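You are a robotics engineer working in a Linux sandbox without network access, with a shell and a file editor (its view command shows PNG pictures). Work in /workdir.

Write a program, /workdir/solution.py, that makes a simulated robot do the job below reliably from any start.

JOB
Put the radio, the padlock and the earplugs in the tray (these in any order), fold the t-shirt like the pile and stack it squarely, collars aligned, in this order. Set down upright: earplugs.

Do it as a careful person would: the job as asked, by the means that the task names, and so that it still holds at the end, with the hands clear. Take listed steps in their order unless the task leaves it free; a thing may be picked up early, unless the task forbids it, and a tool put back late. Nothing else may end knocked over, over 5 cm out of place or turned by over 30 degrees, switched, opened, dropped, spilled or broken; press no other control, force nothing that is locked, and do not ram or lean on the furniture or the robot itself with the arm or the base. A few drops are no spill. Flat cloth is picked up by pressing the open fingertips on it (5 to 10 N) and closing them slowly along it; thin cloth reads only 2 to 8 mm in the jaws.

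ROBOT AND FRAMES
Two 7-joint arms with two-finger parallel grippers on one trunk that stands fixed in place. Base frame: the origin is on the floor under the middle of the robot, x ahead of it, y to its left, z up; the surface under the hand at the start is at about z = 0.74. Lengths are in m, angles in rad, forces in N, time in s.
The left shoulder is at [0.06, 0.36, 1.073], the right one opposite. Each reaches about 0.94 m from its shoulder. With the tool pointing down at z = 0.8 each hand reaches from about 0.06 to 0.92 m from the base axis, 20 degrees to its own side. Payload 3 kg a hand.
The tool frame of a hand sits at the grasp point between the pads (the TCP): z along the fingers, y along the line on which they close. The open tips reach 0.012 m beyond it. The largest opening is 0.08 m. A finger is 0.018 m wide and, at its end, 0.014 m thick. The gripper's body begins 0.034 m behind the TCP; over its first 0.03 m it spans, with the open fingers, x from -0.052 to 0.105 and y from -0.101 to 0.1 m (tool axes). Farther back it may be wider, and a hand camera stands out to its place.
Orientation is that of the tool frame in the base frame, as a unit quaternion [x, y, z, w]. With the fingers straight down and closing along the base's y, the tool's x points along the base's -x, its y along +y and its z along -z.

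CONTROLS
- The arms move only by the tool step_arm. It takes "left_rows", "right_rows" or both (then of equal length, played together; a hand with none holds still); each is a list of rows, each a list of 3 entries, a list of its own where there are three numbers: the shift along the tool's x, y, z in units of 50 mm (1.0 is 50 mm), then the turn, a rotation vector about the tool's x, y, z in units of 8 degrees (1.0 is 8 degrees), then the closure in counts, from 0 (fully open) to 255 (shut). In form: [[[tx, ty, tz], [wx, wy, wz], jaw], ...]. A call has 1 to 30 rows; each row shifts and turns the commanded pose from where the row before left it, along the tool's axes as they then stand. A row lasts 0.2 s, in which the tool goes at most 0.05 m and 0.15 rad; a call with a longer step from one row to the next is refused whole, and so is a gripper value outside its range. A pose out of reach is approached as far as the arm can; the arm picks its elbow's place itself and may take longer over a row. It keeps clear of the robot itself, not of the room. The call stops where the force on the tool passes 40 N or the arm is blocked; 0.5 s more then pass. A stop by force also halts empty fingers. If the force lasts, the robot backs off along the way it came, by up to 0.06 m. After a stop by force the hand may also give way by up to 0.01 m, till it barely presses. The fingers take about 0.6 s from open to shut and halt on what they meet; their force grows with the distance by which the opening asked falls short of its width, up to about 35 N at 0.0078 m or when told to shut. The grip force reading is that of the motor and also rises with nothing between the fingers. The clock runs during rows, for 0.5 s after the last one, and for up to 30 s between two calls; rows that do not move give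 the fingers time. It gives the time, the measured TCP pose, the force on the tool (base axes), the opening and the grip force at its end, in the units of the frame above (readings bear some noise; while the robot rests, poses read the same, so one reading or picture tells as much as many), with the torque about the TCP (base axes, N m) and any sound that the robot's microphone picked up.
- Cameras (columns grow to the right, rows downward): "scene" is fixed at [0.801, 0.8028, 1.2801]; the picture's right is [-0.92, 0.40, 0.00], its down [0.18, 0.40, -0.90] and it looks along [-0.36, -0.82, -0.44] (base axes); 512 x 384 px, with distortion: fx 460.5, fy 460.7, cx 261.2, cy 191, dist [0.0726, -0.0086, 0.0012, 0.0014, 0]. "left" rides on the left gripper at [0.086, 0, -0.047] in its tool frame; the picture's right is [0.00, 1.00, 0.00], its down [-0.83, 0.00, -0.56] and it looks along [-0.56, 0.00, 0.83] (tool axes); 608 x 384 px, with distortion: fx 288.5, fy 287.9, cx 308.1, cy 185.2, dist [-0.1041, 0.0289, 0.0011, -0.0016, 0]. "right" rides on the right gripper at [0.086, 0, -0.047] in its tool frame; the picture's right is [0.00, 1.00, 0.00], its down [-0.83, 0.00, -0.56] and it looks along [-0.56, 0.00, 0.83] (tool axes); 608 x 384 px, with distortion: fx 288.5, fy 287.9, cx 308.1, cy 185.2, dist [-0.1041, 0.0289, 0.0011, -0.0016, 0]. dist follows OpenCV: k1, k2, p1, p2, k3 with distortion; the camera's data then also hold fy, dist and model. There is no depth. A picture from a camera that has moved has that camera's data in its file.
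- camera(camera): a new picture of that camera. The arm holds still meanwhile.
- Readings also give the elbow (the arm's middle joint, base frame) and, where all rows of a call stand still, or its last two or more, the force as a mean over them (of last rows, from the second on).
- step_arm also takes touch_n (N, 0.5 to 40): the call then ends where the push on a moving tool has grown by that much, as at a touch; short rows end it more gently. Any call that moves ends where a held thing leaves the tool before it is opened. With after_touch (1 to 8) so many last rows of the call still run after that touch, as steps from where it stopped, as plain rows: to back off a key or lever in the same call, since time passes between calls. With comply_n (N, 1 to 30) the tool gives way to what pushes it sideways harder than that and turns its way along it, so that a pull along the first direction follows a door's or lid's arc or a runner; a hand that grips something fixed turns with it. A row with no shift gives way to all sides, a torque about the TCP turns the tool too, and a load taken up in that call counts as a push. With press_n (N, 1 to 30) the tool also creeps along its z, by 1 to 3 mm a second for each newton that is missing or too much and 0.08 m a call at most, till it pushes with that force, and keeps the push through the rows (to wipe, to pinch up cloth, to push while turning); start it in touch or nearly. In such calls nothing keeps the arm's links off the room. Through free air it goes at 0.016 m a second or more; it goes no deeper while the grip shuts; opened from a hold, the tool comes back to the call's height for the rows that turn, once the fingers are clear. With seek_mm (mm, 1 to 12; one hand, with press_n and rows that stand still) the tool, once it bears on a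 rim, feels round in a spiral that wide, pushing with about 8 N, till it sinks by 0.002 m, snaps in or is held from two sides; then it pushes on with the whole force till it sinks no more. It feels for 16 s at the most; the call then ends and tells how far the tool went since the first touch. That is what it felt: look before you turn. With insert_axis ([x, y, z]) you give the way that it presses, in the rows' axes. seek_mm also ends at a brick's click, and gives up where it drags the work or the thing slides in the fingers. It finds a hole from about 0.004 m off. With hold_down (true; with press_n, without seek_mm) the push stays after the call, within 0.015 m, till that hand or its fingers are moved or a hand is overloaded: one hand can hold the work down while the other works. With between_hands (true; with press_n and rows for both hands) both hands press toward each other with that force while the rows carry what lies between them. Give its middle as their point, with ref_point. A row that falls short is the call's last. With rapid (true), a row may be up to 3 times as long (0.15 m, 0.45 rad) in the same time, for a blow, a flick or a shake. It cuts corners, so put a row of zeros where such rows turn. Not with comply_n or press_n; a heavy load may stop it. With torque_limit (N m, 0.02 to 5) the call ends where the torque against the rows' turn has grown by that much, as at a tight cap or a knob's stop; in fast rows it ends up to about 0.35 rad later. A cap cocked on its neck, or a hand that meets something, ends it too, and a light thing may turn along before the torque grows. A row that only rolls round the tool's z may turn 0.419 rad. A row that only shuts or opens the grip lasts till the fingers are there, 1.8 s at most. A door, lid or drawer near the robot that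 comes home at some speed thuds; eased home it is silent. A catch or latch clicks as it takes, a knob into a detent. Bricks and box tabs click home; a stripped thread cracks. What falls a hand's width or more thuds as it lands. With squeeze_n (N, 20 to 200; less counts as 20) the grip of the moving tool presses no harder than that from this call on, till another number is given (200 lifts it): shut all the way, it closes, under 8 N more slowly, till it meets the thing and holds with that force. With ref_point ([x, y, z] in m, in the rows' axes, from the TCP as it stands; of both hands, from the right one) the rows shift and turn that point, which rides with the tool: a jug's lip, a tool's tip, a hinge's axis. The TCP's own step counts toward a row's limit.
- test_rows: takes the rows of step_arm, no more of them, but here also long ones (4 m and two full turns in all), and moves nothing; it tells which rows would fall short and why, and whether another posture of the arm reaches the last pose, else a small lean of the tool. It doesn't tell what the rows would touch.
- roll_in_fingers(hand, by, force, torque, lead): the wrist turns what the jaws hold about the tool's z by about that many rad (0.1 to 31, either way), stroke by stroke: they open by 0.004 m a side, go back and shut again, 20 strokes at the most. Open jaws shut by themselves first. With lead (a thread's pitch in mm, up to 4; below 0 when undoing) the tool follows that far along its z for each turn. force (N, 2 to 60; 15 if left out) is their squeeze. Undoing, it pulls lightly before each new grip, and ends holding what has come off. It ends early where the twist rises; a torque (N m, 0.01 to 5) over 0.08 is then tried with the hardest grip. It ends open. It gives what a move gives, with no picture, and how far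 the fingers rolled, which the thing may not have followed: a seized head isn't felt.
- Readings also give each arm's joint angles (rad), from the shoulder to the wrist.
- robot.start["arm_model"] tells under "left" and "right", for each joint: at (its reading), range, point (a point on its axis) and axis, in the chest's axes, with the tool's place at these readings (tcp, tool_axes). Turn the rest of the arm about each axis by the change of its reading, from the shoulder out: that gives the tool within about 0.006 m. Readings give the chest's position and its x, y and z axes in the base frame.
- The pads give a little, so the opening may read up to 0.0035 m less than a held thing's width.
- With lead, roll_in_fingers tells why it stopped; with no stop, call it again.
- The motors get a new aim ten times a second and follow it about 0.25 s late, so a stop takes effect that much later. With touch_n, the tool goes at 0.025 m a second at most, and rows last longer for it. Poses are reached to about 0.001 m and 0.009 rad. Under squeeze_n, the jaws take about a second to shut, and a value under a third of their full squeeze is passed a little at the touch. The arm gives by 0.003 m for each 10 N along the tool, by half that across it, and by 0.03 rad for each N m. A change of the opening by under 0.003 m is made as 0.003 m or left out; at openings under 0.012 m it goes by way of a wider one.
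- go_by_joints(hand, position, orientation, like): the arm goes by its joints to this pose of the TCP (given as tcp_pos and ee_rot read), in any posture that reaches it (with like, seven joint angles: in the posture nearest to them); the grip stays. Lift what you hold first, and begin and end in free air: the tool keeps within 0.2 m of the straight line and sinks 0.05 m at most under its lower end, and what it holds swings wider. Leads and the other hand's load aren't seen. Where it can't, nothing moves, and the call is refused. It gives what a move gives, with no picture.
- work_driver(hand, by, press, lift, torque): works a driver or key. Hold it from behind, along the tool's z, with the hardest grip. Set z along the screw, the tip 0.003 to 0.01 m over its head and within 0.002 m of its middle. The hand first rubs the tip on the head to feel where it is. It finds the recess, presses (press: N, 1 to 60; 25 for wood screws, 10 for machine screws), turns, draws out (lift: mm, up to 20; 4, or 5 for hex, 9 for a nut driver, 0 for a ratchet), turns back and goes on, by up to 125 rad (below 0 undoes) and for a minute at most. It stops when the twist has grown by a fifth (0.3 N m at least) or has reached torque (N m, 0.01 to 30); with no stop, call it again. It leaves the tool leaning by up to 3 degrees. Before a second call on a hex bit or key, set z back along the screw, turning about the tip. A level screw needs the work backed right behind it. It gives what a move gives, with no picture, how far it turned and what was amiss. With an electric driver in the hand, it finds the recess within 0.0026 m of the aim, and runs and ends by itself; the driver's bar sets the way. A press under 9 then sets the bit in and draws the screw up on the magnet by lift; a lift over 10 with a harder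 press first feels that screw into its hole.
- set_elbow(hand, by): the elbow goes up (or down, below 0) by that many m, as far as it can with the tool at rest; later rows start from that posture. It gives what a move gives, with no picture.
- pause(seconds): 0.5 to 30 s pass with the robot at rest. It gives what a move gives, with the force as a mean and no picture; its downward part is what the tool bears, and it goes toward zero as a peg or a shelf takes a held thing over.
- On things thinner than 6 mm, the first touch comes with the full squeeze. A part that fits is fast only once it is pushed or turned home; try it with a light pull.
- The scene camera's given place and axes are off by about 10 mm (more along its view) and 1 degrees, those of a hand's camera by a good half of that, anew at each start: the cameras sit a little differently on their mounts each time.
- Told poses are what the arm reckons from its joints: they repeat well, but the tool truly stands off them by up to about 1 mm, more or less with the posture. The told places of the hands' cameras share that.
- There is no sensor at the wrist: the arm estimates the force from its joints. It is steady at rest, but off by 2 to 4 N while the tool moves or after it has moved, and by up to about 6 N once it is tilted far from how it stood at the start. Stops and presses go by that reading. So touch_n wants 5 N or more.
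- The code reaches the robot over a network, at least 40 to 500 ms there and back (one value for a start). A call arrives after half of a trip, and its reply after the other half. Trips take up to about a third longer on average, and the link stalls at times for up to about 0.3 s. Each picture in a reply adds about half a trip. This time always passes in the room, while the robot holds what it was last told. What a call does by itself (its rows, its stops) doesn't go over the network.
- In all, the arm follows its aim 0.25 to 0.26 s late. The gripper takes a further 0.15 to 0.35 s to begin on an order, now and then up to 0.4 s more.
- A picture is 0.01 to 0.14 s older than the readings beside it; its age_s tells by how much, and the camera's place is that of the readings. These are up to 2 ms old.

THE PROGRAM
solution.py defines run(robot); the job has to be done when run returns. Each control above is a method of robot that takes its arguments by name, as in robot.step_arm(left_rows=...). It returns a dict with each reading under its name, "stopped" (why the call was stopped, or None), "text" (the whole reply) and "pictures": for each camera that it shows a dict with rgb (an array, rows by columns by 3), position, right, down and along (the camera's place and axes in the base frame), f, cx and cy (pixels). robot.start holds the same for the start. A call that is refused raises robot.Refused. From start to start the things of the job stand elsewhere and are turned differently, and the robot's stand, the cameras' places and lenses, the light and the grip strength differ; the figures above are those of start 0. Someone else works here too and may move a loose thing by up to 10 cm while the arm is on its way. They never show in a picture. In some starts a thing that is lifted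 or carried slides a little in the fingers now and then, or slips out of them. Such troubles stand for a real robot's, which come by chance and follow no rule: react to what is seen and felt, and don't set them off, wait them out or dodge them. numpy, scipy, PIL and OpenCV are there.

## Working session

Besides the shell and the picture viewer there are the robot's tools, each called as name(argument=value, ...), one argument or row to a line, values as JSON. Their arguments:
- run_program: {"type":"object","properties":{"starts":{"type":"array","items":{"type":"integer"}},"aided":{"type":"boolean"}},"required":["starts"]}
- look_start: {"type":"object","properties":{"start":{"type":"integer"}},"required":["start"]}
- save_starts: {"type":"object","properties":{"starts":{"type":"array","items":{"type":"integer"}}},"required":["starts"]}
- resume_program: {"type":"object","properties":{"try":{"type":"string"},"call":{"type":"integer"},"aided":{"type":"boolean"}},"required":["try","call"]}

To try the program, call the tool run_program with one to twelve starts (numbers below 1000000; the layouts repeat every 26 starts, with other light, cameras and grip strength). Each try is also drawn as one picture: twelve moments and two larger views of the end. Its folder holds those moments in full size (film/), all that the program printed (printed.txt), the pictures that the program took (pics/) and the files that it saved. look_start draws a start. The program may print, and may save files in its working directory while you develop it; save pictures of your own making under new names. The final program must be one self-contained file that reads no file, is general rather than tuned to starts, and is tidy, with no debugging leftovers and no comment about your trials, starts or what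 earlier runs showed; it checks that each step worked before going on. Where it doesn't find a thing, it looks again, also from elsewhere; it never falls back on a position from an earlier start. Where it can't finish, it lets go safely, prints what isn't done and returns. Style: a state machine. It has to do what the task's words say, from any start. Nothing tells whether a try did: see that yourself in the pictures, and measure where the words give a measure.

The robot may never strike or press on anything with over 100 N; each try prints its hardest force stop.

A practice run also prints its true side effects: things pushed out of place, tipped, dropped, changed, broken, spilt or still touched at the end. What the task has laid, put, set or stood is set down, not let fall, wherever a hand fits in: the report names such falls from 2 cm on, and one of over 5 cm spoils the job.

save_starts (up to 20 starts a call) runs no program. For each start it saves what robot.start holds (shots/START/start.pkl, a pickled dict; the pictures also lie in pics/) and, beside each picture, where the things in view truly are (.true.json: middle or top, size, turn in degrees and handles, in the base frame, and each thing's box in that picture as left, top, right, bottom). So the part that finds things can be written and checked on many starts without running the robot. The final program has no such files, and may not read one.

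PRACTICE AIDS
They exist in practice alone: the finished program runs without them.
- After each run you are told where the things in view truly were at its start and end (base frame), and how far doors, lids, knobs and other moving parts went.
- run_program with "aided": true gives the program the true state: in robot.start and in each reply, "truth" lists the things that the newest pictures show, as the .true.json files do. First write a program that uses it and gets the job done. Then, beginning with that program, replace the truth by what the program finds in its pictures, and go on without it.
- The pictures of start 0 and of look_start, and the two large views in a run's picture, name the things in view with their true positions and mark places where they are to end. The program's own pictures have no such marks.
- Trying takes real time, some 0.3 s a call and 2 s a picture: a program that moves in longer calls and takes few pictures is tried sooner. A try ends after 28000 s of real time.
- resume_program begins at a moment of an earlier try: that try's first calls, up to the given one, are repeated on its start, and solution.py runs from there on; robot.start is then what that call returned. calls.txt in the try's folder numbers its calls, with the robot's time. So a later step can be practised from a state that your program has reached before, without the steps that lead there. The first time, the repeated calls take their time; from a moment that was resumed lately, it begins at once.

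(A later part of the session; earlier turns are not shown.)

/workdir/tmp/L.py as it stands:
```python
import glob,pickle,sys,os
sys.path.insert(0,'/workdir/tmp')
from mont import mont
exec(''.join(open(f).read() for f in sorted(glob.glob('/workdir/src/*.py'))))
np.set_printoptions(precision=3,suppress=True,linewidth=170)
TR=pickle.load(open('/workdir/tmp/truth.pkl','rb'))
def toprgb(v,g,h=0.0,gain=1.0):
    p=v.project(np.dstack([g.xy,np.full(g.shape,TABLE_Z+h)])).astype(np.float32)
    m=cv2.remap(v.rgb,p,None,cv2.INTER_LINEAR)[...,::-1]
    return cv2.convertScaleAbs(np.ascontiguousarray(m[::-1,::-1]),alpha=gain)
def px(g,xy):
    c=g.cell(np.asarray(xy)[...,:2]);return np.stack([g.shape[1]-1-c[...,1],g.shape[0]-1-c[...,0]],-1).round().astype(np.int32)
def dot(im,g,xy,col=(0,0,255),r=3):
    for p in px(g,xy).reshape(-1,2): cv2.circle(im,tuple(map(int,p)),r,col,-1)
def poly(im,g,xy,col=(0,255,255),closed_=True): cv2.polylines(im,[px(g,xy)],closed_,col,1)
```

```bash
cd /workdir && cat src/a_head.py src/c_arm.py
```

```text
"""Put the radio, padlock and earplugs in the tray, then fold the t-shirt and stack it on the pile."""
import itertools
import math
import time
from collections import Counter

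import cv2
import numpy as np
from scipy import ndimage
from scipy.optimize import least_squares, minimize
from scipy.spatial.transform import Rotation

HANDS = ("left", "right")
OTHER = {"left": "right", "right": "left"}
SIDE = {"left": 1.0, "right": -1.0}
TABLE_Z = 0.74
UP = np.array([0.0, 0.0, 1.0])
FINGERS_DOWN = np.diag([-1.0, 1.0, -1.0])
QUARTER = math.pi / 2


class Trouble(Exception):
    """A step could not be carried out."""


# ---------------------------------------------------------------- geometry

def turn(vector):
    """Rotation matrix of a rotation vector."""
    x, y, z = vector
    angle = math.sqrt(x * x + y * y + z * z)
    if angle < 1e-15:
        return np.eye(3)
    k = np.array([[0.0, -z, y], [z, 0.0, -x], [-y, x, 0.0]]) / angle
    return np.eye(3) + math.sin(angle) * k + (1 - math.cos(angle)) * (k @ k)


def turn_vector(matrix):
    return Rotation.from_matrix(matrix).as_rotvec()


def wrap(angle, period=2 * math.pi):
    return (angle + period / 2) % period - period / 2


def heading(angle):
    return np.array([math.cos(angle), math.sin(angle)])


def angle_of(v):
    return math.atan2(v[1], v[0])


def unit(v):
    return np.asarray(v, float) / max(np.linalg.norm(v), 1e-9)


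def left_of(v):
    return np.array([-v[1], v[0]])


def at(xy, height):
    """The point over xy at a height above the table."""
    return np.array([xy[0], xy[1], TABLE_Z + height])


def pose(xy, height, yaw=0.0, pitch=0.0, roll=0.0):
    """Fingers down, the camera looking along yaw; pitch swings the fingers the way it looks, roll to its left."""
    return np.array([xy[0], xy[1], TABLE_Z + height, yaw, pitch, roll])


def raised(p, height):
    """The same pose at another height above the table."""
    return np.r_[p[:2], TABLE_Z + height, p[3:]]


def tool_axes(p):
    return turn((0, 0, p[3])) @ turn((p[5], -p[4], 0)) @ FINGERS_DOWN


def rectangle(centre, angle, half):
    along = heading(angle)
    return np.array([centre + i * half[0] * along + j * half[1] * left_of(along)
                     for i, j in ((1, 1), (-1, 1), (-1, -1), (1, -1))])


def disk(radius):
    r = max(1, int(round(radius)))
    return cv2.getStructuringElement(cv2.MORPH_ELLIPSE, (2 * r + 1, 2 * r + 1))


def opened(mask, radius):
    return cv2.morphologyEx(mask.astype(np.uint8), cv2.MORPH_OPEN, disk(radius)) > 0


def closed(mask, radius):
    return cv2.morphologyEx(mask.astype(np.uint8), cv2.MORPH_CLOSE, disk(radius)) > 0


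def grown(mask, radius):
    return cv2.distanceTransform((~mask).astype(np.uint8), cv2.DIST_L2, 5) <= radius + 0.01


def shrunk(mask, radius):
    return ~grown(~mask, radius)


def filled(mask):
    outlines, _ = cv2.findContours(mask.astype(np.uint8), cv2.RETR_EXTERNAL, cv2.CHAIN_APPROX_SIMPLE)
    return cv2.drawContours(np.zeros(mask.shape, np.uint8), outlines, -1, 1, cv2.FILLED) > 0


def hull(mask):
    outline = cv2.convexHull(cv2.findNonZero(mask.astype(np.uint8)))
    return cv2.fillConvexPoly(np.zeros(mask.shape, np.uint8), outline, 1) > 0


def blobs(mask, least=1):
    """The connected parts of a mask with at least so many pixels, largest first."""
    count, labels, stats, _ = cv2.connectedComponentsWithStats(mask.astype(np.uint8))
    order = sorted(range(1, count), key=lambda i: -stats[i, cv2.CC_STAT_AREA])
    return [labels == i for i in order if stats[i, cv2.CC_STAT_AREA] >= least]



# ---------------------------------------------------------------- arms

class Arm:
    """One arm's kinematics, to foresee whether it reaches a pose and where its links will pass."""

    SPAN = 0.692
    HAND_BALLS = np.array([(x, y, -0.05, 0.017) for x in (-0.017, 0.017) for y in (-0.086, 0.086)]
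                          + [(0, y, -0.08, 0.032) for y in (-0.07, 0.07)]
                          + [(0.088, 0, -0.055, 0.022), (-0.032, 0, -0.058, 0.024), (0.05, 0, -0.125, 0.04),
                             (0, 0, -0.14, 0.055), (0, 0, -0.207, 0.062), (0, 0, -0.255, 0.05)])

    def __init__(self, model, chest, chest_axes):
        chest, chest_axes = np.array(chest), np.array(chest_axes)
        self.zero, self.limits = np.array(model["at"]), np.array(model["range"])
        self.points = chest + np.array(model["point"]) @ chest_axes
        self.axes = np.array([unit(a) for a in np.array(model["axis"]) @ chest_axes])
        self.tcp = chest + np.array(model["tcp"]) @ chest_axes
        self.tool = (np.array(model["tool_axes"]) @ chest_axes).T
        self.shoulder = self.points[1]
        self.cross = np.array([np.cross(np.eye(3), a) for a in self.axes])

    def forward(self, joints):
        """The TCP, the tool's axes, and a point on and the direction of each joint's axis."""
        angles = (joints - self.zero)[:, None, None]
        turns = np.eye(3) + np.sin(angles) * self.cross + (1 - np.cos(angles)) * (self.cross @ self.cross)
        rotation, shift = np.eye(3), np.zeros(3)
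        points, axes = np.empty((7, 3)), np.empty((7, 3))
        for i in range(7):
            points[i], axes[i] = rotation @ self.points[i] + shift, rotation @ self.axes[i]
            rotation = rotation @ turns[i]
            shift = points[i] - rotation @ self.points[i]
        return rotation @ self.tcp + shift, rotation @ self.tool, points, axes

    def advance(self, joints, goal, free=np.ones(7), rounds=5):
        """The joints after the least motion of the free ones to a pose, and the arm's balls there; or None."""
        axes_wanted = tool_axes(goal)
        for _ in range(rounds):
            tcp, tool, points, axes = self.forward(joints)
            spin = axes_wanted @ tool.T
            error = np.r_[goal[:3] - tcp, 0.5 * (spin - spin.T)[[2, 0, 1], [1, 2, 0]]]
            if np.abs(error).max() < 0.002:
                inside = (joints > self.limits[:, 0] - 0.005) & (joints < self.limits[:, 1] + 0.005)
                return (joints, self.balls(tcp, tool, points, axes)) if inside.all() else None
            jacobian = np.r_[np.cross(axes, tcp - points).T, axes.T] * free
            step = jacobian.T @ np.linalg.solve(jacobian @ jacobian.T + 1e-4 * np.eye(6), error)
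            joints = joints + step * min(1.0, 0.5 / np.abs(step).max())
        return None

    def posture(self, goal, twist=0.0):
        """Joints for a pose with the elbow up, twisted to the left by so much; or None."""
        bearing = angle_of(goal[:2] - self.shoulder[:2])
        seed = np.array([bearing + twist, 0.3, -twist, 1.9, 0.0, 0.9, goal[3] - bearing])
        seed[[0, 2, 6]] *= np.sign(self.axes[[0, 2, 6], 2])
        reached = self.advance(seed, goal, np.array([1, 1, 0, 1, 1, 1, 1]), 20)
        return reached and reached[0]

    def balls(self, tcp, tool, points, axes):
        """Balls (x, y, z, radius) that wrap the hand, the forearm and the elbow."""
        elbow, wrist = points[3], points[5]
        links = [(*elbow - 0.04 * axes[3], 0.07), (*elbow + 0.04 * axes[3], 0.07), (*(2 * elbow + wrist) / 3, 0.075),
                 (*wrist, 0.065), (*wrist - 0.075 * axes[5], 0.056), (*(elbow + 2 * wrist) / 3 - 0.07 * axes[5], 0.05)]
        return np.r_[np.c_[tcp + self.HAND_BALLS[:, :3] @ tool.T, self.HAND_BALLS[:, 3]], links]

    def wrist(self, places, p):
        """Where the wrist's centre and its bulge would be with the TCP at these places, turned like pose p."""
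        along = tool_axes(p)[:, 2]
        flange = places - 0.207 * along
        back = self.shoulder - flange
        back -= (back @ along)[..., None] * along
        back /= np.linalg.norm(back, axis=-1, keepdims=True)
        return flange + 0.088 * back, flange + 0.088 * back + 0.075 * back @ np.cross(np.eye(3), along)

    def span(self, p):
        """How far the wrist's centre is from the shoulder in a pose."""
        return np.linalg.norm(self.wrist(p[:3], p)[0] - self.shoulder)

    def fits(self, places, p, walls):
        """A quick guess at whether the arm has reach and room with its TCP at these places."""
        centre, bulge = self.wrist(places, p)
        roomy = [bulge[..., :2] @ normal - offset > 0.065 for normal, offset in walls]
        return np.all(roomy + [np.linalg.norm(centre - self.shoulder, axis=-1) < self.SPAN], 0)

    def leaned(self, p):
        """The pose with the fingers swung outward by as little as brings it within reach."""
        if self.span(p) <= self.SPAN:
            return p
        outward = np.r_[0, 0, 0, 0, heading(angle_of(p[:2] - self.shoulder[:2]) - p[3])]
        low, high = 0.0, 1.25
        for _ in range(9):
            middle = (low + high) / 2
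            low, high = (low, middle) if self.span(p + middle * outward) <= self.SPAN else (middle, high)
        return p + high * outward

    def yaws(self, xy, yaw, period=2 * math.pi):
        """All yaws equal to this one up to the period that the last joint can take over xy."""
        bearing = angle_of(np.asarray(xy) - self.shoulder[:2])
        low, high = np.sort(self.limits[6] * self.axes[6, 2] / abs(self.axes[6, 2])) + bearing
        first = low + 0.1 + (yaw - low - 0.1) % period
        return list(np.arange(first, high - 0.1, period))


class Body:
    """Both arms: their readings, their moves and their cameras."""

    def __init__(self, robot):
        self.robot, self.reply = robot, robot.start
        start = robot.start
        self.arms = {h: Arm(start["arm_model"][h], start["chest position"], start["chest axes"]) for h in HANDS}
        self.jaws = {h: self.counts(self.gap(h)) for h in HANDS}
        self.mounts = {h: np.zeros(6) for h in HANDS}
        self.greens = dict.fromkeys(HANDS)
        self.walls = []

    @staticmethod
    def counts(opening):
        return int(np.clip(round(255 * (1 - opening / 0.08)), 0, 255))

    def gap(self, hand):
        return self.reply[hand + "_finger_gap"]

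    def joints(self, hand):
        return np.array(self.reply[hand + "_joint angles"], float)

    def axes(self, hand):
        return Rotation.from_quat(self.reply[hand + "_ee_rot"]).as_matrix()

    def pose(self, hand):
        axes = self.axes(hand)
        lean = unit(axes[:2, 2]) * math.acos(np.clip(-axes[2, 2], -1, 1))
        yaw = angle_of((turn((lean[1], -lean[0], 0)).T @ axes @ FINGERS_DOWN)[:, 0])
        arm = self.arms[hand]
        rough = (angle_of(self.reply[hand + "_tcp_pos"][:2] - arm.shoulder[:2])
                 + self.joints(hand)[6] * np.sign(arm.axes[6, 2]))
        yaw = rough + wrap(yaw - rough)
        return np.r_[self.reply[hand + "_tcp_pos"], yaw, lean @ heading(yaw), lean @ left_of(heading(yaw))]

    def balls(self, hand):
        """Balls round the arm as it stands, with one for the fingers."""
        arm = self.arms[hand]
        return np.r_[arm.balls(*arm.forward(self.joints(hand))), [(*self.pose(hand)[:3], 0.02 + self.gap(hand) / 2)]]

    def view(self, picture, hand):
        view = View(picture, hand, self.gap(hand), self.greens[hand])
        view.mount(self.mounts[hand])
        for ball in self.balls(OTHER[hand]):
            view.hide_ball(ball[:3], ball[3] + 0.015)
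        self.greens[hand] = view.green
        return view

    def look(self, hand):
        return self.view(self.robot.camera(camera=hand)["pictures"][hand], hand)

    def sample(self, paths, shift, spin, lean=True, starts=None):
        """Cut the hands' paths, which have equally many waypoints, into common steps no longer than given."""
        hands = list(paths)
        corners = np.array([[(starts or {}).get(h, self.pose(h)), *paths[h]] for h in hands]).swapaxes(0, 1)

        def cost(a, b):
            gap = b - a
            return max(np.linalg.norm(gap[:, :3], axis=1).max() / shift, np.linalg.norm(gap[:, 3:], axis=1).max() / spin)

        def fitted(poses):
            return np.array([self.arms[h].leaned(p) for h, p in zip(hands, poses)]) if lean else poses

        steps, last = [], corners[0]
        for goal in corners[1:]:
            first, goal = last, fitted(goal)
            count = max(1, math.ceil(cost(first, goal) - 1e-6))
            for share in np.arange(1, count + 1) / count:
                here = fitted(first + (goal - first) * share)
                parts = max(1, math.ceil(cost(last, here) - 1e-6))
                steps += [last + (here - last) * i / parts for i in range(1, parts + 1)]
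                last = here
        return {h: [s[i] for s in steps] for i, h in enumerate(hands)}

    def foresee(self, hand, path, start=None, lean=True, solids=()):
        """The least room left to walls and solids along a path, and the pose and joints at its end."""
        first, joints = start or (self.pose(hand), self.joints(hand))
        steps = self.sample({hand: path}, 0.05, 0.25, lean, {hand: first})[hand]
        rooms = []
        for step in [first] + steps:
            reached = self.arms[hand].advance(joints, step)
            if reached is None:
                return -1.0, None
            joints, balls = reached
            rooms.append(self.room(balls, solids))
        return self.least(rooms), (steps[-1], joints)

    @staticmethod
    def least(rooms):
        """The least of these rooms, but for a first stretch on which the arm only gets out of a tight place."""
        first = next((i for i in range(1, len(rooms)) if rooms[i] < rooms[i - 1] - 0.001), len(rooms) - 1)
        return min(rooms[first:])

    def room(self, balls, solids):
        """The least room between balls and the table, the walls with what may hang on them, and solids."""
        bottoms = balls[:, 2] - balls[:, 3] - TABLE_Z
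        trim = np.where(balls[:, 2] + balls[:, 3] > TABLE_Z + 0.11, 0.018, -0.008)
        return min([bottoms.min() + 0.003]
                   + [(balls[:, :2] @ normal - offset - balls[:, 3] - trim).min() for normal, offset in self.walls]
                   + [np.maximum(s.distance(balls[:, :2]) - balls[:, 3], bottoms - s.height + 0.007).min() for s in solids])

    def posture(self, hand, goal, twist, solids):
        """Joints for a pose in which the arm is clear of walls and solids; or None."""
        arm = self.arms[hand]
        joints = arm.posture(goal, twist)
        return None if joints is None or self.room(arm.balls(*arm.forward(joints)), solids) < 0.01 else joints

    def play(self, steps, jaws, **options):
        """Send the steps as rows; tell whether the hands got to the last one."""
        count = len(next(iter(steps.values())))
        for first in range(0, count, 30):
            rows = {}
            for hand, poses in steps.items():
                place, axes = self.pose(hand)[:3], self.axes(hand)
                rows[hand + "_rows"] = []
                for p, jaw in zip(poses[first:first + 30], jaws[hand][first:]):
                    shift, spin = axes.T @ (p[:3] - place), turn_vector(axes.T @ tool_axes(p))
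                    rows[hand + "_rows"].append([(shift / 0.05).tolist(), (spin / math.radians(8)).tolist(), int(jaw)])
                    place, axes, self.jaws[hand] = p[:3], tool_axes(p), int(jaw)
            self.reply = self.robot.step_arm(**rows, **options)
            ends = {h: poses[:first + 30][-1] for h, poses in steps.items()}
            if self.reply["stopped"] or any(np.linalg.norm(self.pose(h)[:3] - p[:3]) > 0.007
                                            or abs(self.pose(h)[3] - p[3]) > 0.06 for h, p in ends.items()):
                return False
        return True

    def move(self, paths, speed=0.22, spin=0.68, opening=None, lean=True, **options):
        """Move the hands along their waypoints together; tell whether they arrived."""
        steps = self.sample(paths, 0.2 * speed, 0.2 * spin, lean)
        if speed > 0.22 or spin > 0.68:
            options["rapid"] = True
        jaws = {h: [self.jaws[h] if opening is None else self.counts(opening)] * len(steps[h]) for h in steps}
        return self.play(steps, jaws, **options)

    def travel(self, paths, **options):
        """A move through free air, which has to arrive."""
        if not self.move(paths, **options):
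            raise Trouble(f"the arm did not get there ({self.reply['stopped'] or 'out of reach'})")

    def swing_room(self, hand, joints, solids=()):
        """The least room on the way to these joints when all of them turn evenly."""
        arm, first = self.arms[hand], self.joints(hand)
        way = np.linspace(first, joints, 3 + int(np.abs(joints - first).max() / 0.25))
        return self.least([self.room(arm.balls(*arm.forward(q)), solids) for q in way])

    def swing(self, hand, goal, joints):
        """Go to a pose by the joints, in the posture given."""
        self.reply = self.robot.go_by_joints(hand=hand, position=goal[:3].tolist(), like=joints.tolist(),
                                             orientation=Rotation.from_matrix(tool_axes(goal)).as_quat().tolist())
        if self.reply["stopped"] or np.linalg.norm(self.pose(hand)[:3] - goal[:3]) > 0.01:
            raise Trouble(f"the arm did not get there ({self.reply['stopped']})")

    def grip(self, openings, rows=1, **options):
        self.jaws.update({h: self.counts(width) for h, width in openings.items()})
        still = {h + "_rows": [[[0, 0, 0], [0, 0, 0], self.jaws[h]]] * rows for h in openings}
        self.reply = self.robot.step_arm(**still, **options)
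```

```bash
cd /workdir && cat src/b_view.py src/f_shirt.py dev/dbg.py build.sh
```

```text
# ---------------------------------------------------------------- pictures

class Grid:
    """A top view of a patch of table: rows run along x, columns along y."""

    def __init__(self, low, high, step):
        self.low, self.step = np.array(low, float), step
        xs, ys = (np.arange(low[i], high[i], step) for i in (0, 1))
        self.xy = np.stack(np.meshgrid(xs, ys, indexing="ij"), -1)
        self.shape = self.xy.shape[:2]

    @classmethod
    def around(cls, centre, half, step):
        return cls(np.asarray(centre) - half, np.asarray(centre) + half, step)

    def cell(self, xy):
        return (np.asarray(xy) - self.low) / self.step

    def read(self, field, xy, outside=0.0):
        cells = np.moveaxis(self.cell(xy).reshape(-1, 2), -1, 0)
        values = ndimage.map_coordinates(field.astype(np.float32, copy=False), cells, order=1, cval=outside)
        return values.reshape(np.shape(xy)[:-1])

    def area(self, mask):
        return float(mask.sum()) * self.step ** 2

    def fill(self, polygon):
        mask = np.zeros(self.shape, np.uint8)
        cv2.fillPoly(mask, [np.round(self.cell(polygon)[:, ::-1] * 16).astype(np.int32)], 1, shift=4)
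        return mask > 0

    def outline(self, mask):
        """The outer contour of a blob, anticlockwise, as table coordinates."""
        found, _ = cv2.findContours(mask.astype(np.uint8), cv2.RETR_EXTERNAL, cv2.CHAIN_APPROX_NONE)
        points = self.low + max(found, key=len)[:, 0, ::-1] * self.step
        return points if cv2.contourArea(points.astype(np.float32), True) > 0 else points[::-1]

    def depth(self, mask):
        """Signed distance to the mask's border, positive inside."""
        inside = cv2.distanceTransform(mask.astype(np.uint8), cv2.DIST_L2, 5)
        outside = cv2.distanceTransform((~mask).astype(np.uint8), cv2.DIST_L2, 5)
        return np.clip(np.where(mask, inside - 0.5, 0.5 - outside) * self.step, -2, 2).astype(np.float32)


class View:
    """A hand camera's picture with its lens model and its colours relative to the table's green."""

    def __init__(self, picture, hand, gap=0.08, green=None):
        self.hand = hand
        self.rgb = np.ascontiguousarray(picture["rgb"])
        u, _, vt = np.linalg.svd(np.array([picture[k] for k in ("right", "down", "along")], float).T)
        self.told = np.array(picture["position"], float), u @ vt
        self.mount(np.zeros(6))
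        self.lens = np.array([[picture["f"], 0, picture["cx"]],
                              [0, picture.get("fy", picture["f"]), picture["cy"]], [0, 0, 1.0]])
        self.dist = np.array(picture.get("dist", np.zeros(5)), float)
        self.clear = ~self.fingers(gap)
        self.colour = self.log_colour(self.rgb)
        self.green = self.table_colour(green)

    def mount(self, error):
        """Apply the shift and turn by which the camera sits off its told place."""
        self.position = self.told[0] + self.told[1] @ error[:3]
        self.axes = self.told[1] @ turn(error[3:])

    def fingers(self, gap):
        mask = np.zeros(self.rgb.shape[:2], np.uint8)
        mount = np.array([[0, -0.827, -0.562], [1, 0, 0], [0, -0.562, 0.827]])
        for side in (-1, 1):
            corners = [(x, side * (gap / 2 + y), z) for x in (-0.017, 0.017)
                       for y, z in ((-0.007, 0.018), (0.022, 0.018), (-0.007, -0.015), (0.02, -0.04), (0.047, -0.04))]
            rays = (np.array(corners) - (0.086, 0, -0.047)) @ mount
            cv2.fillConvexPoly(mask, cv2.convexHull(self.pixels(rays).astype(np.int32)), 1)
        return mask > 0

    @staticmethod
    def log_colour(rgb):
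        """Red over green, blue over green and brightness, all as logarithms."""
        log = np.log(cv2.GaussianBlur(rgb.astype(np.float32), (0, 0), 0.8) + 4)
        return np.stack([log[..., 0] - log[..., 1], log[..., 2] - log[..., 1], log.mean(-1)], -1)

    def hide(self, points):
        """Mark what lies behind the body that these points span as not seen."""
        pixels = self.project(points)
        pixels = pixels[pixels[:, 0] != -1000].astype(np.int32)
        if len(pixels) > 2:
            self.clear &= cv2.fillConvexPoly(np.zeros(self.clear.shape, np.uint8), cv2.convexHull(pixels), 1) == 0

    def hide_ball(self, centre, radius):
        sight = unit(centre - self.position)
        side = unit(np.cross(sight, self.axes[:, 1]))
        self.hide([centre + radius * turn(a * sight) @ side for a in np.arange(12) * math.pi / 6])

    def table_colour(self, fallback):
        red, blue = self.colour[..., 0], self.colour[..., 1]
        guess = self.clear & (red < -0.06) & (red > -0.4) & (blue < -0.06) & (blue > -0.45)
        if guess.sum() < 4000:
            return np.array([-0.16, -0.18, 4.5]) if fallback is None else fallback
        return np.median(self.colour[guess], 0)

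    def pixels(self, rays):
        depth = np.maximum(rays[..., 2], 1e-3)
        x, y = rays[..., 0] / depth, rays[..., 1] / depth
        r2 = np.minimum(x * x + y * y, 3.0)
        k1, k2, p1, p2, k3 = self.dist
        gain = 1 + r2 * (k1 + r2 * (k2 + r2 * k3))
        u = x * gain + 2 * p1 * x * y + p2 * (r2 + 2 * x * x)
        v = y * gain + p1 * (r2 + 2 * y * y) + 2 * p2 * x * y
        return np.stack([u * self.lens[0, 0] + self.lens[0, 2], v * self.lens[1, 1] + self.lens[1, 2]], -1)

    def project(self, points):
        rays = (np.asarray(points, float) - self.position) @ self.axes
        pixels = self.pixels(rays)
        pixels[rays[..., 2] < 0.4 * np.linalg.norm(rays, axis=-1)] = -1000
        return pixels

    def top(self, grid, height=0.0, within=True):
        """The picture as seen from above, as if everything lay at one height."""
        return Top(self, grid, height, within)


class Top:
    """A view laid onto a grid, with masks of the colours that matter."""

    def __init__(self, view, grid, height, within):
        self.view, self.grid, self.height = view, grid, height
        points = np.dstack([grid.xy, np.full(grid.shape, TABLE_Z + height)])
        pixels = view.project(points).astype(np.float32)
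        self.seen = (cv2.remap(view.clear.astype(np.float32), pixels, None, cv2.INTER_LINEAR) > 0.99) & within
        colour = cv2.remap(view.colour, pixels, None, cv2.INTER_LINEAR) - view.green.astype(np.float32)
        self.redness, self.blueness, self.light = np.moveaxis(colour, -1, 0)

    @property
    def table(self):
        return self.seen & (np.abs(self.redness) < 0.085) & (np.abs(self.blueness) < 0.11)

    @property
    def blue(self):
        return self.seen & (self.blueness - self.redness > 0.27) & (self.blueness > 0.25)

    @property
    def orange(self):
        return self.seen & (self.redness > 0.55) & (self.blueness < -0.2)

    @property
    def red(self):
        return self.seen & (self.redness > 0.48) & (self.blueness > -0.05)

    @property
    def yellow(self):
        return self.seen & (self.redness > 0.17) & (self.redness < 0.55) & (self.blueness < -0.3)

    @property
    def grey(self):
        return (self.seen & (self.blueness > 0.1) & (self.redness > 0.04) & (self.redness < 0.4)
                & (self.blueness - self.redness < 0.22))


def radio_mask(top):
    """Dull grey blobs, made whole across the display, which is as green as the table."""
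    step = top.grid.step
    plain = top.seen & ~top.table & ~grown(top.blue | top.yellow | top.seen & (top.redness > 0.45), 2)
    mask = np.zeros_like(plain)
    for part in blobs(closed(opened(closed(plain, 0.002 / step), 0.006 / step), 0.019 / step), 0.001 / step ** 2):
        if np.median(top.light[part]) < 0.15 and top.grey[part].mean() > 0.4:
            mask |= hull(part) if top.grid.area(part) < 0.009 else part
    return mask


def padlock_mask(top):
    """Red with what it encloses; in the tray, whose glow reddens other things, only strong red counts."""
    red = top.red & ((top.redness > 0.75) | ~grown(opened(top.orange, 2), 0.02 / top.grid.step))
    return filled(closed(red, 0.013 / top.grid.step))


def earplugs_mask(top):
    return filled(closed(top.yellow, 0.004 / top.grid.step))


def tray_mask(top):
    return filled(closed(top.orange, 0.004 / top.grid.step))


def table_pattern(top):
    """The faint mottling of the bare table, and where it can be seen."""
    bare = shrunk(closed(top.table, 1), 5)
    weight = bare.astype(np.float32)

    def mean(sigma):
        return cv2.GaussianBlur(top.light * weight, (0, 0), sigma) / (cv2.GaussianBlur(weight, (0, 0), sigma) + 1e-4)

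    fine = mean(1.0) - 2 * mean(5.0) + mean(7.0)
    return np.clip(fine, -0.015, 0.015) * weight, bare


def calibrate(views, grid):
    """Find how each hand's camera sits off its told place, by matching the table's mottling between views."""
    patterns = [table_pattern(v.top(grid)) for v in views]
    size, slack, matches = 32, 9, []
    for (i, (first, first_ok)), (j, (second, second_ok)) in itertools.combinations(enumerate(patterns), 2):
        both = first_ok & second_ok
        for r in range(slack, grid.shape[0] - size - slack, size // 2):
            for c in range(slack, grid.shape[1] - size - slack, size // 2):
                if both[r:r + size, c:c + size].mean() < 0.7:
                    continue
                score = cv2.matchTemplate(second[r - slack:r + size + slack, c - slack:c + size + slack],
                                          first[r:r + size, c:c + size], cv2.TM_CCOEFF_NORMED)
                a, b = np.unravel_index(score.argmax(), score.shape)
                if score[a, b] < 0.4 or not (0 < a < 2 * slack and 0 < b < 2 * slack):
                    continue
                peak = [(lo - hi) / (2 * (lo + hi - 2 * score[a, b]) - 1e-9)
                        for lo, hi in ((score[a - 1, b], score[a + 1, b]), (score[a, b - 1], score[a, b + 1]))]
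                here = grid.xy[r, c] + (size - 1) / 2 * grid.step
                matches.append((i, j, *here, *(here + (np.array([a, b]) - slack + peak) * grid.step), score[a, b]))
    if len(matches) < 12:
        return {h: np.zeros(6) for h in HANDS}
    matches = np.array(matches)
    pairs = matches[:, :2].astype(int)
    spots = np.dstack([matches[:, 2:6].reshape(-1, 2, 2), np.full(pairs.shape, TABLE_Z)])
    origins, frames = np.array([v.position for v in views]), np.array([v.axes for v in views])
    rays = np.einsum("nka,nkab->nkb", spots - origins[pairs], frames[pairs])
    spread = np.tile([0.004] * 3 + [0.008] * 3, 2)

    def misfit(x):
        error = dict(zip(HANDS, (x * spread).reshape(2, 6)))
        origin = np.array([v.told[0] + v.told[1] @ error[v.hand][:3] for v in views])[pairs]
        way = np.einsum("nkab,nkb->nka", np.array([v.told[1] @ turn(error[v.hand][3:]) for v in views])[pairs], rays)
        hits = origin[..., :2] + way[..., :2] * ((TABLE_Z - origin[..., 2]) / way[..., 2])[..., None]
        gap = (hits[:, 0] - hits[:, 1]) / 0.0015
        return np.r_[(gap * matches[:, 6:] / (1 + (gap ** 2).sum(1, keepdims=True)) ** 0.3).ravel(), 0.7 * x]

    x = least_squares(misfit, np.zeros(12), loss="soft_l1").x
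    return dict(zip(HANDS, (x * spread).reshape(2, 6)))



# ---------------------------------------------------------------- the t-shirt

class Shirt:
    """The t-shirt as it shows from above: its outline, its tips and its straight edges."""

    def __init__(self, views, table, centre, solids, height=0.004):
        self.grid = grid = Grid.around(centre, 0.5, 0.002)
        for view, solid in itertools.product(views, solids):
            view.hide([at(c, h) for c in rectangle(solid.centre, solid.angle, solid.half + 0.008)
                       for h in (0.0, solid.height)])
        self.tops = [view.top(grid, height, table.covers(grid)) for view in views]
        self.seen = np.any([top.seen for top in self.tops], 0)
        bare = np.any([top.seen & ~self.fabric(top) for top in self.tops], 0)
        parts = blobs(opened(closed(self.seen & ~bare, 1), 1), 0.008 / grid.step ** 2)
        if not parts:
            raise Trouble("the t-shirt is not in view")
        self.mask = filled(parts[0])
        self.outline = grid.outline(self.mask)
        self.centre, self.area = grid.xy[self.mask].mean(0), grid.area(self.mask)

    @staticmethod
    def fabric(top):
        blue = top.seen & (top.blueness - top.redness > 0.13) & (top.blueness > 0.19)
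        emblem = top.seen & (top.redness > 0.12) & (top.blueness < 0.0) & grown(opened(blue, 2), 0.02 / top.grid.step)
        return blue | grown(opened(emblem, 1), 1)

    def tips(self, radius=0.022):
        """The sharp corners of the outline, each with the direction from it into the cloth."""
        kernel = disk(radius / self.grid.step).astype(np.float32)
        cover = cv2.filter2D((self.mask | ~self.seen).astype(np.float32), -1, kernel / kernel.sum())
        cover = self.grid.read(cover, self.outline)
        sharpest = cover == ndimage.minimum_filter1d(cover, int(0.06 / self.grid.step), mode="wrap")
        inner = self.grid.xy[self.mask]
        return [(tip, unit(inner[np.linalg.norm(inner - tip, axis=1) < radius].mean(0) - tip))
                for tip in self.outline[sharpest & (cover < 0.35)]]

    def reach(self, origin, way, offsets):
        """How far the cloth reaches from origin along way, on parallel lines so far to the left."""
        steps = np.arange(-0.3, 0.6, 0.001)
        points = origin + np.asarray(offsets)[:, None, None] * left_of(way) + steps[:, None] * way
        return np.where(self.grid.read(self.mask, points) > 0.5, steps, -0.3).max(1)

    def edge(self, origin, way, first, last):
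        """A stretch of the edge that faces way: its distance, its turn and how far it strays from straight."""
        offsets = np.linspace(first, last, 24)
        reach = self.reach(origin, way, offsets)
        slope = np.median((reach[12:] - reach[:12]) / (offsets[12:] - offsets[:12]))
        rest = reach - slope * (offsets - offsets.mean())
        return np.median(rest), -math.atan(slope), np.percentile(np.abs(rest - np.median(rest)), 90)

    def body(self, inward, length):
        """The box from the edge nearest the robot over so much of both sides; None unless all three are straight."""
        along = inward
        for _ in range(3):
            left, right = (self.outline[np.argmax(self.outline @ (side * left_of(along) - along))] for side in (1, -1))
            along = -left_of(unit(left - right))
        origin, half = (left + right) / 2, np.linalg.norm(left - right) / 2
        for _ in range(3):
            across = left_of(along)
            near = self.edge(origin, -along, -0.8 * half, 0.8 * half)
            left, right = self.edge(origin, across, -length, -0.03), self.edge(origin, -across, 0.03, length)
            origin, half = origin - near[0] * along + (left[0] - right[0]) / 2 * across, (left[0] + right[0]) / 2
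            turns = np.array([near[1], left[1], right[1]])
            along = heading(angle_of(along) + np.average(turns, weights=np.square([1.6 * half, length, length])))
        if half < 0.05 or max(near[2], left[2], right[2]) > 0.018 or np.ptp(turns) > 0.5 or along @ inward < 0.6:
            return None
        end = self.reach(origin, along, np.linspace(-0.07, 0.07, 15)).max()
        return Solid(origin + end / 2 * along, angle_of(along), (end / 2, half), 0.0)

    def printed(self):
        """The middles of the emblem and of the words, each None where it does not show."""
        marks = [lettering(top, self.mask) for top in self.tops]
        return tuple(next((m[i] for m in marks if m[i] is not None), None) for i in (0, 1))


# ======================================================= development only
import pickle, os, traceback
LOG = open("log.txt", "w")
T0 = time.time()
SHOTS = []
np.set_printoptions(precision=3, suppress=True, linewidth=200)
def log(*a):
    print(*a, file=LOG, flush=True)
class Spy:
    def __init__(s, r, n=0):
        s.r = r; s.start = r.start; s.Refused = r.Refused; s.n = n; s.truth = {}; s.state = ""
    def __getattr__(s, name):
        f = getattr(s.r, name)
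        def call(**k):
            s.n += 1
            res = f(**k)
            for t in res.get("truth") or []: s.truth[t["name"]] = t
            if name != "camera":
                rows = [v for kk, v in k.items() if kk.endswith("_rows")]
                opts = {kk: v for kk, v in k.items() if not kk.endswith("_rows") and kk not in ("position", "like", "orientation")}
                log(f"  #{s.n} [{res['clock']:.1f}|{time.time()-T0:.0f}] {name[:4]} n={len(rows[0]) if rows else ''} {opts or ''}", *[
                    f"{h[0]}:{np.round(res[h+'_tcp_pos'],3)} g{res[h+'_finger_gap']*1000:.1f} F{np.round(res[h+'_contact_force'],0)}" for h in HANDS if h + "_rows" in k or not rows],
                    (res["stopped"] or "")[:70])
            return res
        return call
_view = Body.view
def view_(s, picture, hand):
    v = _view(s, picture, hand)
    ok, png = cv2.imencode(".png", v.rgb)
    pic = {k: x for k, x in picture.items() if k != "rgb"}
    SHOTS.append(dict(state=s.robot.state, n=s.robot.n, hand=hand, pic=pic, png=png, gap=s.gap(hand), clear=np.packbits(v.clear), mount=s.mounts[hand], truth=dict(s.robot.truth)))
    with open("shots.pkl", "ab") as f: pickle.dump(SHOTS[-1], f)
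    log(f"  #{s.robot.n} look {hand} shot {len(SHOTS)-1}")
    return v
Body.view = view_
def plain(o):
    if isinstance(o, Counter): return o
    if isinstance(o, dict): return {k: plain(v) for k, v in o.items() if k not in ("robot", "pictures")}
    if isinstance(o, (list, tuple)): return type(o)(plain(v) for v in o)
    if type(o).__name__ == "Kind": return {"__kind__": o.name}
    if type(o).__name__ == "View": return None
    if hasattr(o, "__dict__") and type(o).__name__ in globals(): return {"__class__": type(o).__name__, **plain(o.__dict__)}
    return o
def unplain(o):
    if isinstance(o, Counter): return o
    if isinstance(o, dict):
        if "__kind__" in o: return [k for k in ITEMS if k.name == o["__kind__"]][0]
        d = {k: unplain(v) for k, v in o.items() if k != "__class__"}
        if "__class__" in o:
            x = object.__new__(globals()[o["__class__"]]); x.__dict__.update(d); return x
        return d
    if isinstance(o, (list, tuple)): return type(o)(unplain(v) for v in o)
    return o
_step = Job.step
def step_(s, state):
    spy = s.body.robot
    spy.state = state
    log(f"STATE {state} after #{spy.n} cpu {time.process_time():.1f}")
    import zlib
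    with open(f"state_{spy.n}.pkl", "wb") as f: f.write(zlib.compress(pickle.dumps((state, plain(s))), 1))
    if state in STOP_AT: return "finish"
    return _step(s, state)
Job.step = step_
_rec = Job.recover
def rec_(s, state, trouble):
    log("TROUBLE", state, trouble, "line", traceback.extract_tb(trouble.__traceback__)[1].lineno)
    return _rec(s, state, trouble)
Job.recover = rec_
STOP_AT = ()
RESUME = None
def run(robot):
    if RESUME and "arm_model" not in robot.start or RESUME and robot.start["clock"] > 0:
        import zlib
        path, n, first = RESUME
        state, data = pickle.loads(zlib.decompress(open(f"/workdir/runs/{path}/state_{n}.pkl", "rb").read()))
        job = unplain(data); job.body.robot = Spy(robot, n)
        job.run(first or state)
    else:
        Job(Spy(robot)).run()
#!/bin/bash
# build.sh [extra python appended after the dev hooks] ; build.sh final
cd /workdir
if [ "$1" = final ]; then cat src/*.py > solution.py; else cat src/*.py dev/dbg.py > solution.py; for a in "$@"; do if [ -f "$a" ]; then cat "$a"; else echo "$a"; fi >> solution.py; done; fi
python3 -m py_compile solution.py && echo built
```

```bash
cd /workdir && cat src/j_job.py tmp/M.py tmp/S.py tmp/lg.sh
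```

```text
# ---------------------------------------------------------------- the state machine

class Job:
    """Each state does one step, checks it and returns the state that comes next."""

    LIMITS = {"survey": 3, "choose_item": 40, "pick_item": 36, "place_item": 30, "aim_item": 10, "check_item": 36}

    def __init__(self, robot):
        self.body = Body(robot)
        self.shoulders = {h: arm.shoulder for h, arm in self.body.arms.items()}
        self.table = self.tray = self.pile = self.heap = self.way = None
        self.items, self.stowed, self.given_up = {}, set(), set()
        self.visits, self.troubles = Counter(), Counter()
        self.stacked = False

    def run(self, state="survey"):
        while state != "finish":
            state = self.step(state)
        self.finish()

    def step(self, state):
        self.visits[state] += 1
        if self.visits[state] > self.LIMITS.get(state, 4):
            return "finish"
        try:
            return getattr(self, state)()
        except (Trouble, self.body.robot.Refused) as trouble:
            return self.recover(state, trouble)

    def recover(self, state, trouble):
        print(f"{state}: {trouble}")
        self.let_go()
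        if state == "survey":
            return "survey"
        if state.endswith("_item") and self.way:
            self.troubles[self.way.kind.name] += 1
            if self.troubles[self.way.kind.name] > 6:
                self.given_up.add(self.way.kind.name)
            return "choose_item" if state == "check_item" else "check_item"
        return "finish"

    def let_go(self):
        """Set down whatever the hands hold, open them and lift them clear."""
        for hand in HANDS:
            if self.body.jaws[hand] == 255 and self.body.gap(hand) > 0.001:
                self.body.move({hand: [raised(self.body.pose(hand), 0.013)]}, touch_n=6, lean=False)
                self.body.grip({hand: self.body.gap(hand) + 0.02}, rows=3)
        for hand in HANDS:
            here = self.body.pose(hand)
            if here[2] < TABLE_Z + 0.14:
                self.body.move({hand: [raised(here, 0.15)]}, speed=0.12)

    def finish(self):
        self.let_go()
        missing = [f"the {kind.name} not in the tray" for kind in ITEMS if kind.name not in self.stowed]
        missing += [] if self.stacked else ["the t-shirt not folded and stacked"]
        print("Not done: " + ", ".join(missing) if missing else "Done.")

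    # ------------------------------------------------------------ looking

    def go(self, hand, goals, twist=0.0):
        """Bring the empty hand through free air to the first of these poses it can get to; tell whether it did."""
        body, solids = self.body, [s for s in (self.tray, self.pile, self.heap) if s is not None]
        here = body.pose(hand)
        for goal in goals:
            joints = body.posture(hand, goal, twist, solids)
            if joints is None:
                continue
            if here[2] < TABLE_Z + 0.16:
                body.travel({hand: [raised(here, 0.17)]})
            if np.linalg.norm(goal - here) < 0.15 and np.abs(joints - body.joints(hand)).max() < 0.3:
                body.travel({hand: [goal]})
                return True
            for inward in (0.0, 0.1, 0.1):
                here = body.pose(hand)
                if inward and body.walls:
                    normal = min(body.walls, key=lambda w: here[:2] @ w[0] - w[1])[0]
                    body.travel({hand: [here + np.r_[inward * normal, 0, 0, 0, 0]]})
                if body.swing_room(hand, joints, solids) > 0.008:
                    body.swing(hand, goal, joints)
                    return True
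        return False

    def park(self, hand, far=False):
        """Draw the hand back to its own side, and farther out if need be."""
        here, home = self.body.pose(hand), self.shoulders[hand][:2]
        spots = [home + (ahead, SIDE[hand] * out) for ahead, out in ((0.3, 0.27), (0.36, 0.04), (0.36, -0.04), (0.3, -0.14))]
        spots = spots if far else spots[1:]
        if np.linalg.norm(here[:2] - spots[0]) > 0.1 or here[2] < TABLE_Z + 0.19:
            self.go(hand, [pose(spot, 0.34, np.clip(here[3], -1.5, 1.5)) for spot in spots])

    def overlook(self, xy, height=0.3, hands=None):
        """A picture from above a place, by a hand that can get there; None if neither can."""
        for hand in hands or sorted(HANDS, key=lambda h: np.linalg.norm(self.shoulders[h][:2] - xy)):
            bearing = angle_of(xy - self.shoulders[hand][:2])
            yaws = [self.body.pose(hand)[3]] + [bearing - SIDE[hand] * k * 0.8 for k in range(4)]
            goals = [pose(xy + (0.06 - back * height) * heading(yaw), height, yaw, pitch)
                     for back, pitch in ((0.15, -0.25), (0.5, 0.0)) for yaw in yaws]
            goals = [g for g in goals if self.body.arms[hand].fits(g[:3], g, self.body.walls)]
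            if goals:
                self.make_way(hand, xy)
                if self.go(hand, goals):
                    return self.body.look(hand)
        return None

    def make_way(self, hand, *places):
        """Park the other hand if it is near where this one is going."""
        line = np.concatenate([np.linspace(self.body.pose(hand)[:2], xy, 10) for xy in places])
        if np.linalg.norm(line - self.body.pose(OTHER[hand])[:2], axis=1).min() < 0.4:
            self.park(OTHER[hand], far=(SIDE[OTHER[hand]] * line[:, 1]).max() > 0.2)

    def survey(self):
        """Find the table and its walls, calibrate the hand cameras, and find all things of the job."""
        body, start = self.body, self.body.robot.start
        first = self.visits["survey"] == 1
        views = [body.view(start["pictures"][h], h) for h in HANDS] if first else [body.look(h) for h in HANDS]
        ahead = 0.42 + 0.06 * (self.visits["survey"] - 1)
        vantages = (("left", (ahead, 0.16), 0.58, 0.0, -0.25), ("right", (ahead, -0.25), 0.58, 0.0, -0.25),
                    ("left", (ahead + 0.16, 0.25), 0.4, -1.3, -0.15), ("left", (ahead + 0.08, 0.3), 0.42, 1.2, -0.15),
                    ("left", (ahead, 0.44), 0.42, 0.0, -0.1), ("right", (ahead + 0.12, -0.2), 0.4, 1.3, -0.15),
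                    ("right", (ahead + 0.08, -0.2), 0.42, -0.7, -0.15))
        for number, (hand, xy, height, yaw, pitch) in enumerate(vantages):
            if self.go(hand, [pose(np.add(xy, shift), height, yaw, pitch) for shift in ((0, 0), (-0.06, 0.1))]):
                views.append(body.look(hand))
            if number < 2:
                body.walls = Table(views, self.shoulders.values()).walls
        for view in views:
            view.mount(np.zeros(6))
        body.mounts = calibrate(views, Grid((0.2, -0.8), (1.2, 0.9), 0.003))
        for view in views:
            view.mount(body.mounts[view.hand])
        self.table = Table(views, self.shoulders.values())
        body.walls = self.table.walls
        self.tray, self.pile = find_tray(views), find_pile(views)
        if self.tray is None or self.pile is None:
            raise Trouble("the tray or the pile is not in view")
        self.heap = find_heap(views, self.table, self.pile)
        self.items = {kind.name: kind.find(views, self.table) for kind in ITEMS}
        return "choose_item"

    # ------------------------------------------------------------ things into the tray

    def solids(self, but=None):
        others = [k.whole(self.items[k.name]) for k in ITEMS if k is not but and self.items[k.name] is not None]
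        return [s for s in (self.tray, self.pile, self.heap) if s is not None] + others

    def contents(self, but):
        return [k.whole(self.items[k.name]) for k in ITEMS if k is not but and k.name in self.stowed]

    def search(self, kind):
        """Look for a thing from above where it was last seen, then along the whole table."""
        last = self.items[kind.name]
        middle = self.table.across(self.tray.centre)
        places = [] if last is None else [last.centre]
        for xy in places + [self.table.place(0.22, middle + across) for across in (0.05, 0.35, 0.65)]:
            view = self.overlook(xy, 0.36)
            box = view and kind.find([view], self.table)
            if box is not None:
                return kind.find([view], self.table, box.centre) or box
        return None

    def aim(self, way, state):
        """Choose the transfer's place in the tray."""
        slots = tray_slots(self.body, way, self.tray, self.contents(way.kind), self.table)
        return workable(self.body, way, state, slots, TRAY_FLOOR, self.solids(way.kind))

    def transfers(self, kind):
        """Transfers into the tray, then those to a spot where the other hand can take over."""
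        box, solids = self.items[kind.name], self.solids(kind)
        hands = sorted(HANDS, key=lambda h: np.linalg.norm(self.shoulders[h][:2] - self.tray.centre))
        for hand in hands:
            if np.linalg.norm(self.shoulders[hand][:2] - self.tray.centre) < 0.9:
                yield from (way for way, state in grasps(self.body, hand, kind, box, solids) if self.aim(way, state))
        for way, state in grasps(self.body, hands[1], kind, box, solids):
            if workable(self.body, way, state, handover_spots(way, self.table, solids, self.shoulders), 0.0, solids):
                yield way

    def plan(self, kind):
        """The handiest transfer; after repeated trouble with a thing, a different one."""
        skipped = 3 * max(0, self.troubles[kind.name] - 1)
        return next(itertools.islice(self.transfers(kind), skipped, None), None) or next(self.transfers(kind), None)

    def choose_item(self):
        todo = [kind for kind in ITEMS if kind.name not in self.stowed | self.given_up]
        for kind in todo:
            if self.items[kind.name] is None:
                self.items[kind.name] = self.search(kind)
            self.way = self.items[kind.name] and self.plan(kind)
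            if self.way:
                return "pick_item"
        self.given_up.update(kind.name for kind in todo)
        return "read_shirt"

    def pick_item(self):
        body, way = self.body, self.way
        hand, kind = way.hand, way.kind
        self.make_way(hand, way.grasp[:2], way.goal.centre)
        if not self.go(hand, [way.above(way.ENTRY, body.walls)], way.twist):
            raise Trouble(f"no free way to the {kind.name}")
        body.travel({hand: [way.above(way.HOVER, body.walls)]}, opening=way.opening, lean=False)
        box = self.items[kind.name] = kind.find([body.look(hand)], self.table, way.box.centre)
        if box is None:
            self.items[kind.name] = way.box
            return "check_item"
        box.angle = way.box.angle + (wrap(box.angle - way.box.angle) if kind.tail else 0.0)
        if np.linalg.norm(box.centre - way.box.centre) > 0.012 or abs(box.angle - way.box.angle) > 0.15:
            return "choose_item"
        way.grasp[:4], way.box = way.holding(box)[:4], box
        body.travel({hand: way.descent()}, speed=0.15, lean=False)
        body.move({hand: [way.grasp]}, speed=0.05, touch_n=8, lean=False)
        if body.pose(hand)[2] > way.grasp[2] + 0.006:
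            raise Trouble(f"the fingers met something beside the {kind.name}")
        body.grip({hand: 0.0})
        if not self.holds(way):
            raise Trouble(f"the {kind.name} is not in the grip")
        return "place_item"

    def holds(self, way):
        return abs(self.body.gap(way.hand) - 2 * way.kind.half[1]) < 0.008

    def look_past(self, way):
        """A picture by the hand that holds the thing, with the thing itself left out."""
        view, here = self.body.look(way.hand), self.body.pose(way.hand)
        corners = rectangle(way.goal.centre, way.goal.angle, way.kind.half + 0.006)
        view.hide([at(c, here[2] - way.grasp[2] + h) for c in corners for h in (-0.004, way.kind.height + 0.004)])
        return view

    def place_item(self):
        body, way = self.body, self.way
        hand, kind = way.hand, way.kind
        for goal in way.carry(self.solids(kind)):
            if not (body.move({hand: [goal]}, speed=0.17, lean=False) and self.holds(way)):
                raise Trouble(f"the {kind.name} did not arrive")
        way.grasp, way.box = way.holding(way.goal), way.goal
        if way.floor and not tray_stands(self.look_past(way), self.tray):
            return "aim_item"
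        landing = way.landing()
        body.move({hand: [landing - (0, 0, 0.006, 0, 0, 0)]}, speed=0.05, touch_n=6, lean=False)
        if not self.holds(way):
            raise Trouble(f"the {kind.name} left the grip")
        if body.pose(hand)[2] > landing[2] + 0.008:
            return "aim_item"
        body.grip({hand: 2 * kind.half[1] + 0.012}, rows=3)
        self.items[kind.name] = way.goal
        body.travel({hand: [raised(landing, way.HOVER)]}, speed=0.15, lean=False)
        return "check_item"

    def aim_item(self):
        """With the thing in the hand, look at the tray from higher up and choose the place in it anew."""
        body, way = self.body, self.way
        body.move({way.hand: [raised(way.grasp, 0.22)]}, speed=0.15, lean=False)
        self.tray = find_tray([self.look_past(way)], self.tray) or self.tray
        if not self.aim(way, (body.pose(way.hand), body.joints(way.hand))):
            raise Trouble(f"no place in the tray for the {way.kind.name}")
        return "place_item"

    def check_item(self):
        """See where the thing last handled is now."""
        kind, hand = self.way.kind, self.way.hand
        view = self.body.look(hand)
        box = kind.find([view], self.table, self.body.pose(hand)[:2], floor=TRAY_FLOOR) or self.search(kind)
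        if box is None or self.items[kind.name] is not self.way.goal or self.way.goal.distance(box.centre) > -0.005:
            self.items[kind.name] = box
        if box is None:
            self.given_up.add(kind.name)
        elif self.tray.distance(self.items[kind.name].corners).max() < 0.0:
            self.stowed.add(kind.name)
        return "choose_item"

    def read_shirt(self):
        return "finish"


def run(robot):
    Job(robot).run()
from S import *
# M.py cols scale run:idx,idx ...  (marked with truth)
ims=[];labs=[]
for a in sys.argv[3:]:
    r,i=a.split(':');S=shots(r)
    if i[0].isalpha(): i=','.join(str(k) for k,x in enumerate(S) if x['state'] in i.split(',') or x['state']+'/'+x['hand'][0] in i.split(',')) or '9999'
    idx=range(*[int(x) if x else len(S) for x in i.split('..')]) if '..' in i else map(int,i.split(','))
    for k in idx:
        if k<len(S):
            x=S[k]
            ims.append(marked(x,1.0,1.4) if 'blue t-shirt' in x['truth'] else cv2.convertScaleAbs(rgb(x)[...,::-1].copy(),alpha=1.4));labs.append(f"{r[4:]} {k} #{x['n']} {x['state']} {x['hand'][0]}")
mont(ims,'tmp/a.png',int(sys.argv[1]),float(sys.argv[2]),labs)
from L import *
import zlib
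def shots(run):
    out=[]
    with open(f'/workdir/runs/{run}/shots.pkl','rb') as f:
        while True:
            try: out.append(pickle.load(f))
            except EOFError: break
    return out
def rgb(s): return cv2.imdecode(s['png'],cv2.IMREAD_COLOR)
def view(s):
    v=View(dict(s['pic'],rgb=rgb(s)),s['hand'],s['gap'])
    v.mount(s['mount']); v.clear=np.unpackbits(s['clear'])[:v.clear.size].reshape(v.clear.shape)>0
    return v
def unplain(o):
    if isinstance(o, Counter): return o
    if isinstance(o, dict):
        if "__kind__" in o: return [k for k in ITEMS if k.name == o["__kind__"]][0]
        d = {k: unplain(v) for k, v in o.items() if k != "__class__"}
        if "__class__" in o:
            x = object.__new__(globals()[o["__class__"]]); x.__dict__.update(d); return x
        return d
    if isinstance(o, (list, tuple)): return type(o)(unplain(v) for v in o)
    return o
def job(run,n=None):
    fs=sorted(glob.glob(f'/workdir/runs/{run}/state_*.pkl'),key=lambda f:int(f.split('_')[-1][:-4]))
    f=fs[-1] if n is None else [x for x in fs if int(x.split('_')[-1][:-4])<=n][-1]
    return unplain(pickle.loads(zlib.decompress(open(f,'rb').read()))[1])
if __name__=='__main__':
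    # S.py out cols scale run:idx,idx ...
    ims=[];labs=[]
    for a in sys.argv[4:]:
        r,i=a.split(':');S=shots(r)
        if i[0].isalpha(): i=','.join(str(k) for k,x in enumerate(S) if x['state'] in i.split(',') or x['state']+'/'+x['hand'][0] in i.split(',')) or '9999'
        idx=range(*[int(x) if x else len(S) for x in i.split('..')]) if '..' in i else map(int,i.split(','))
        for k in idx:
            if k<len(S): ims.append(rgb(S[k])[...,::-1].copy());labs.append(f"{r[4:]} {k} #{S[k]['n']} {S[k]['state']} {S[k]['hand'][0]}")
    mont(ims,sys.argv[1],int(sys.argv[2]),float(sys.argv[3]),labs)
def marked(x,scale=1.0,gain=1.6):
    im=cv2.convertScaleAbs(rgb(x)[...,::-1].copy(),alpha=gain);im=cv2.resize(im,None,fx=scale,fy=scale,interpolation=cv2.INTER_CUBIC)
    if x['hand']!='scene':
        t=x['truth']['blue t-shirt'];v=view(x)
        for p,n in zip(v.project(np.array(t['own_corners']+[t['neck']]))*scale,('H1','H2','B','A','N')):
            cv2.circle(im,tuple(map(int,p)),3,(0,0,255),-1);cv2.putText(im,n,(int(p[0])+4,int(p[1])),0,0.5,(0,255,255),1)
    return im
#!/bin/bash
# lg.sh run from-state : compact log
sed -n "/STATE $2/,\$p" runs/$1/log.txt | grep -v " look " | sed -e 's/ step / /; s/{.rapid.: True}/R/; s/the commanded pose.*//; s/  */ /g; s/\. / /g; s/\.\]/]/g' | cut -c1-${3:-190}
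```

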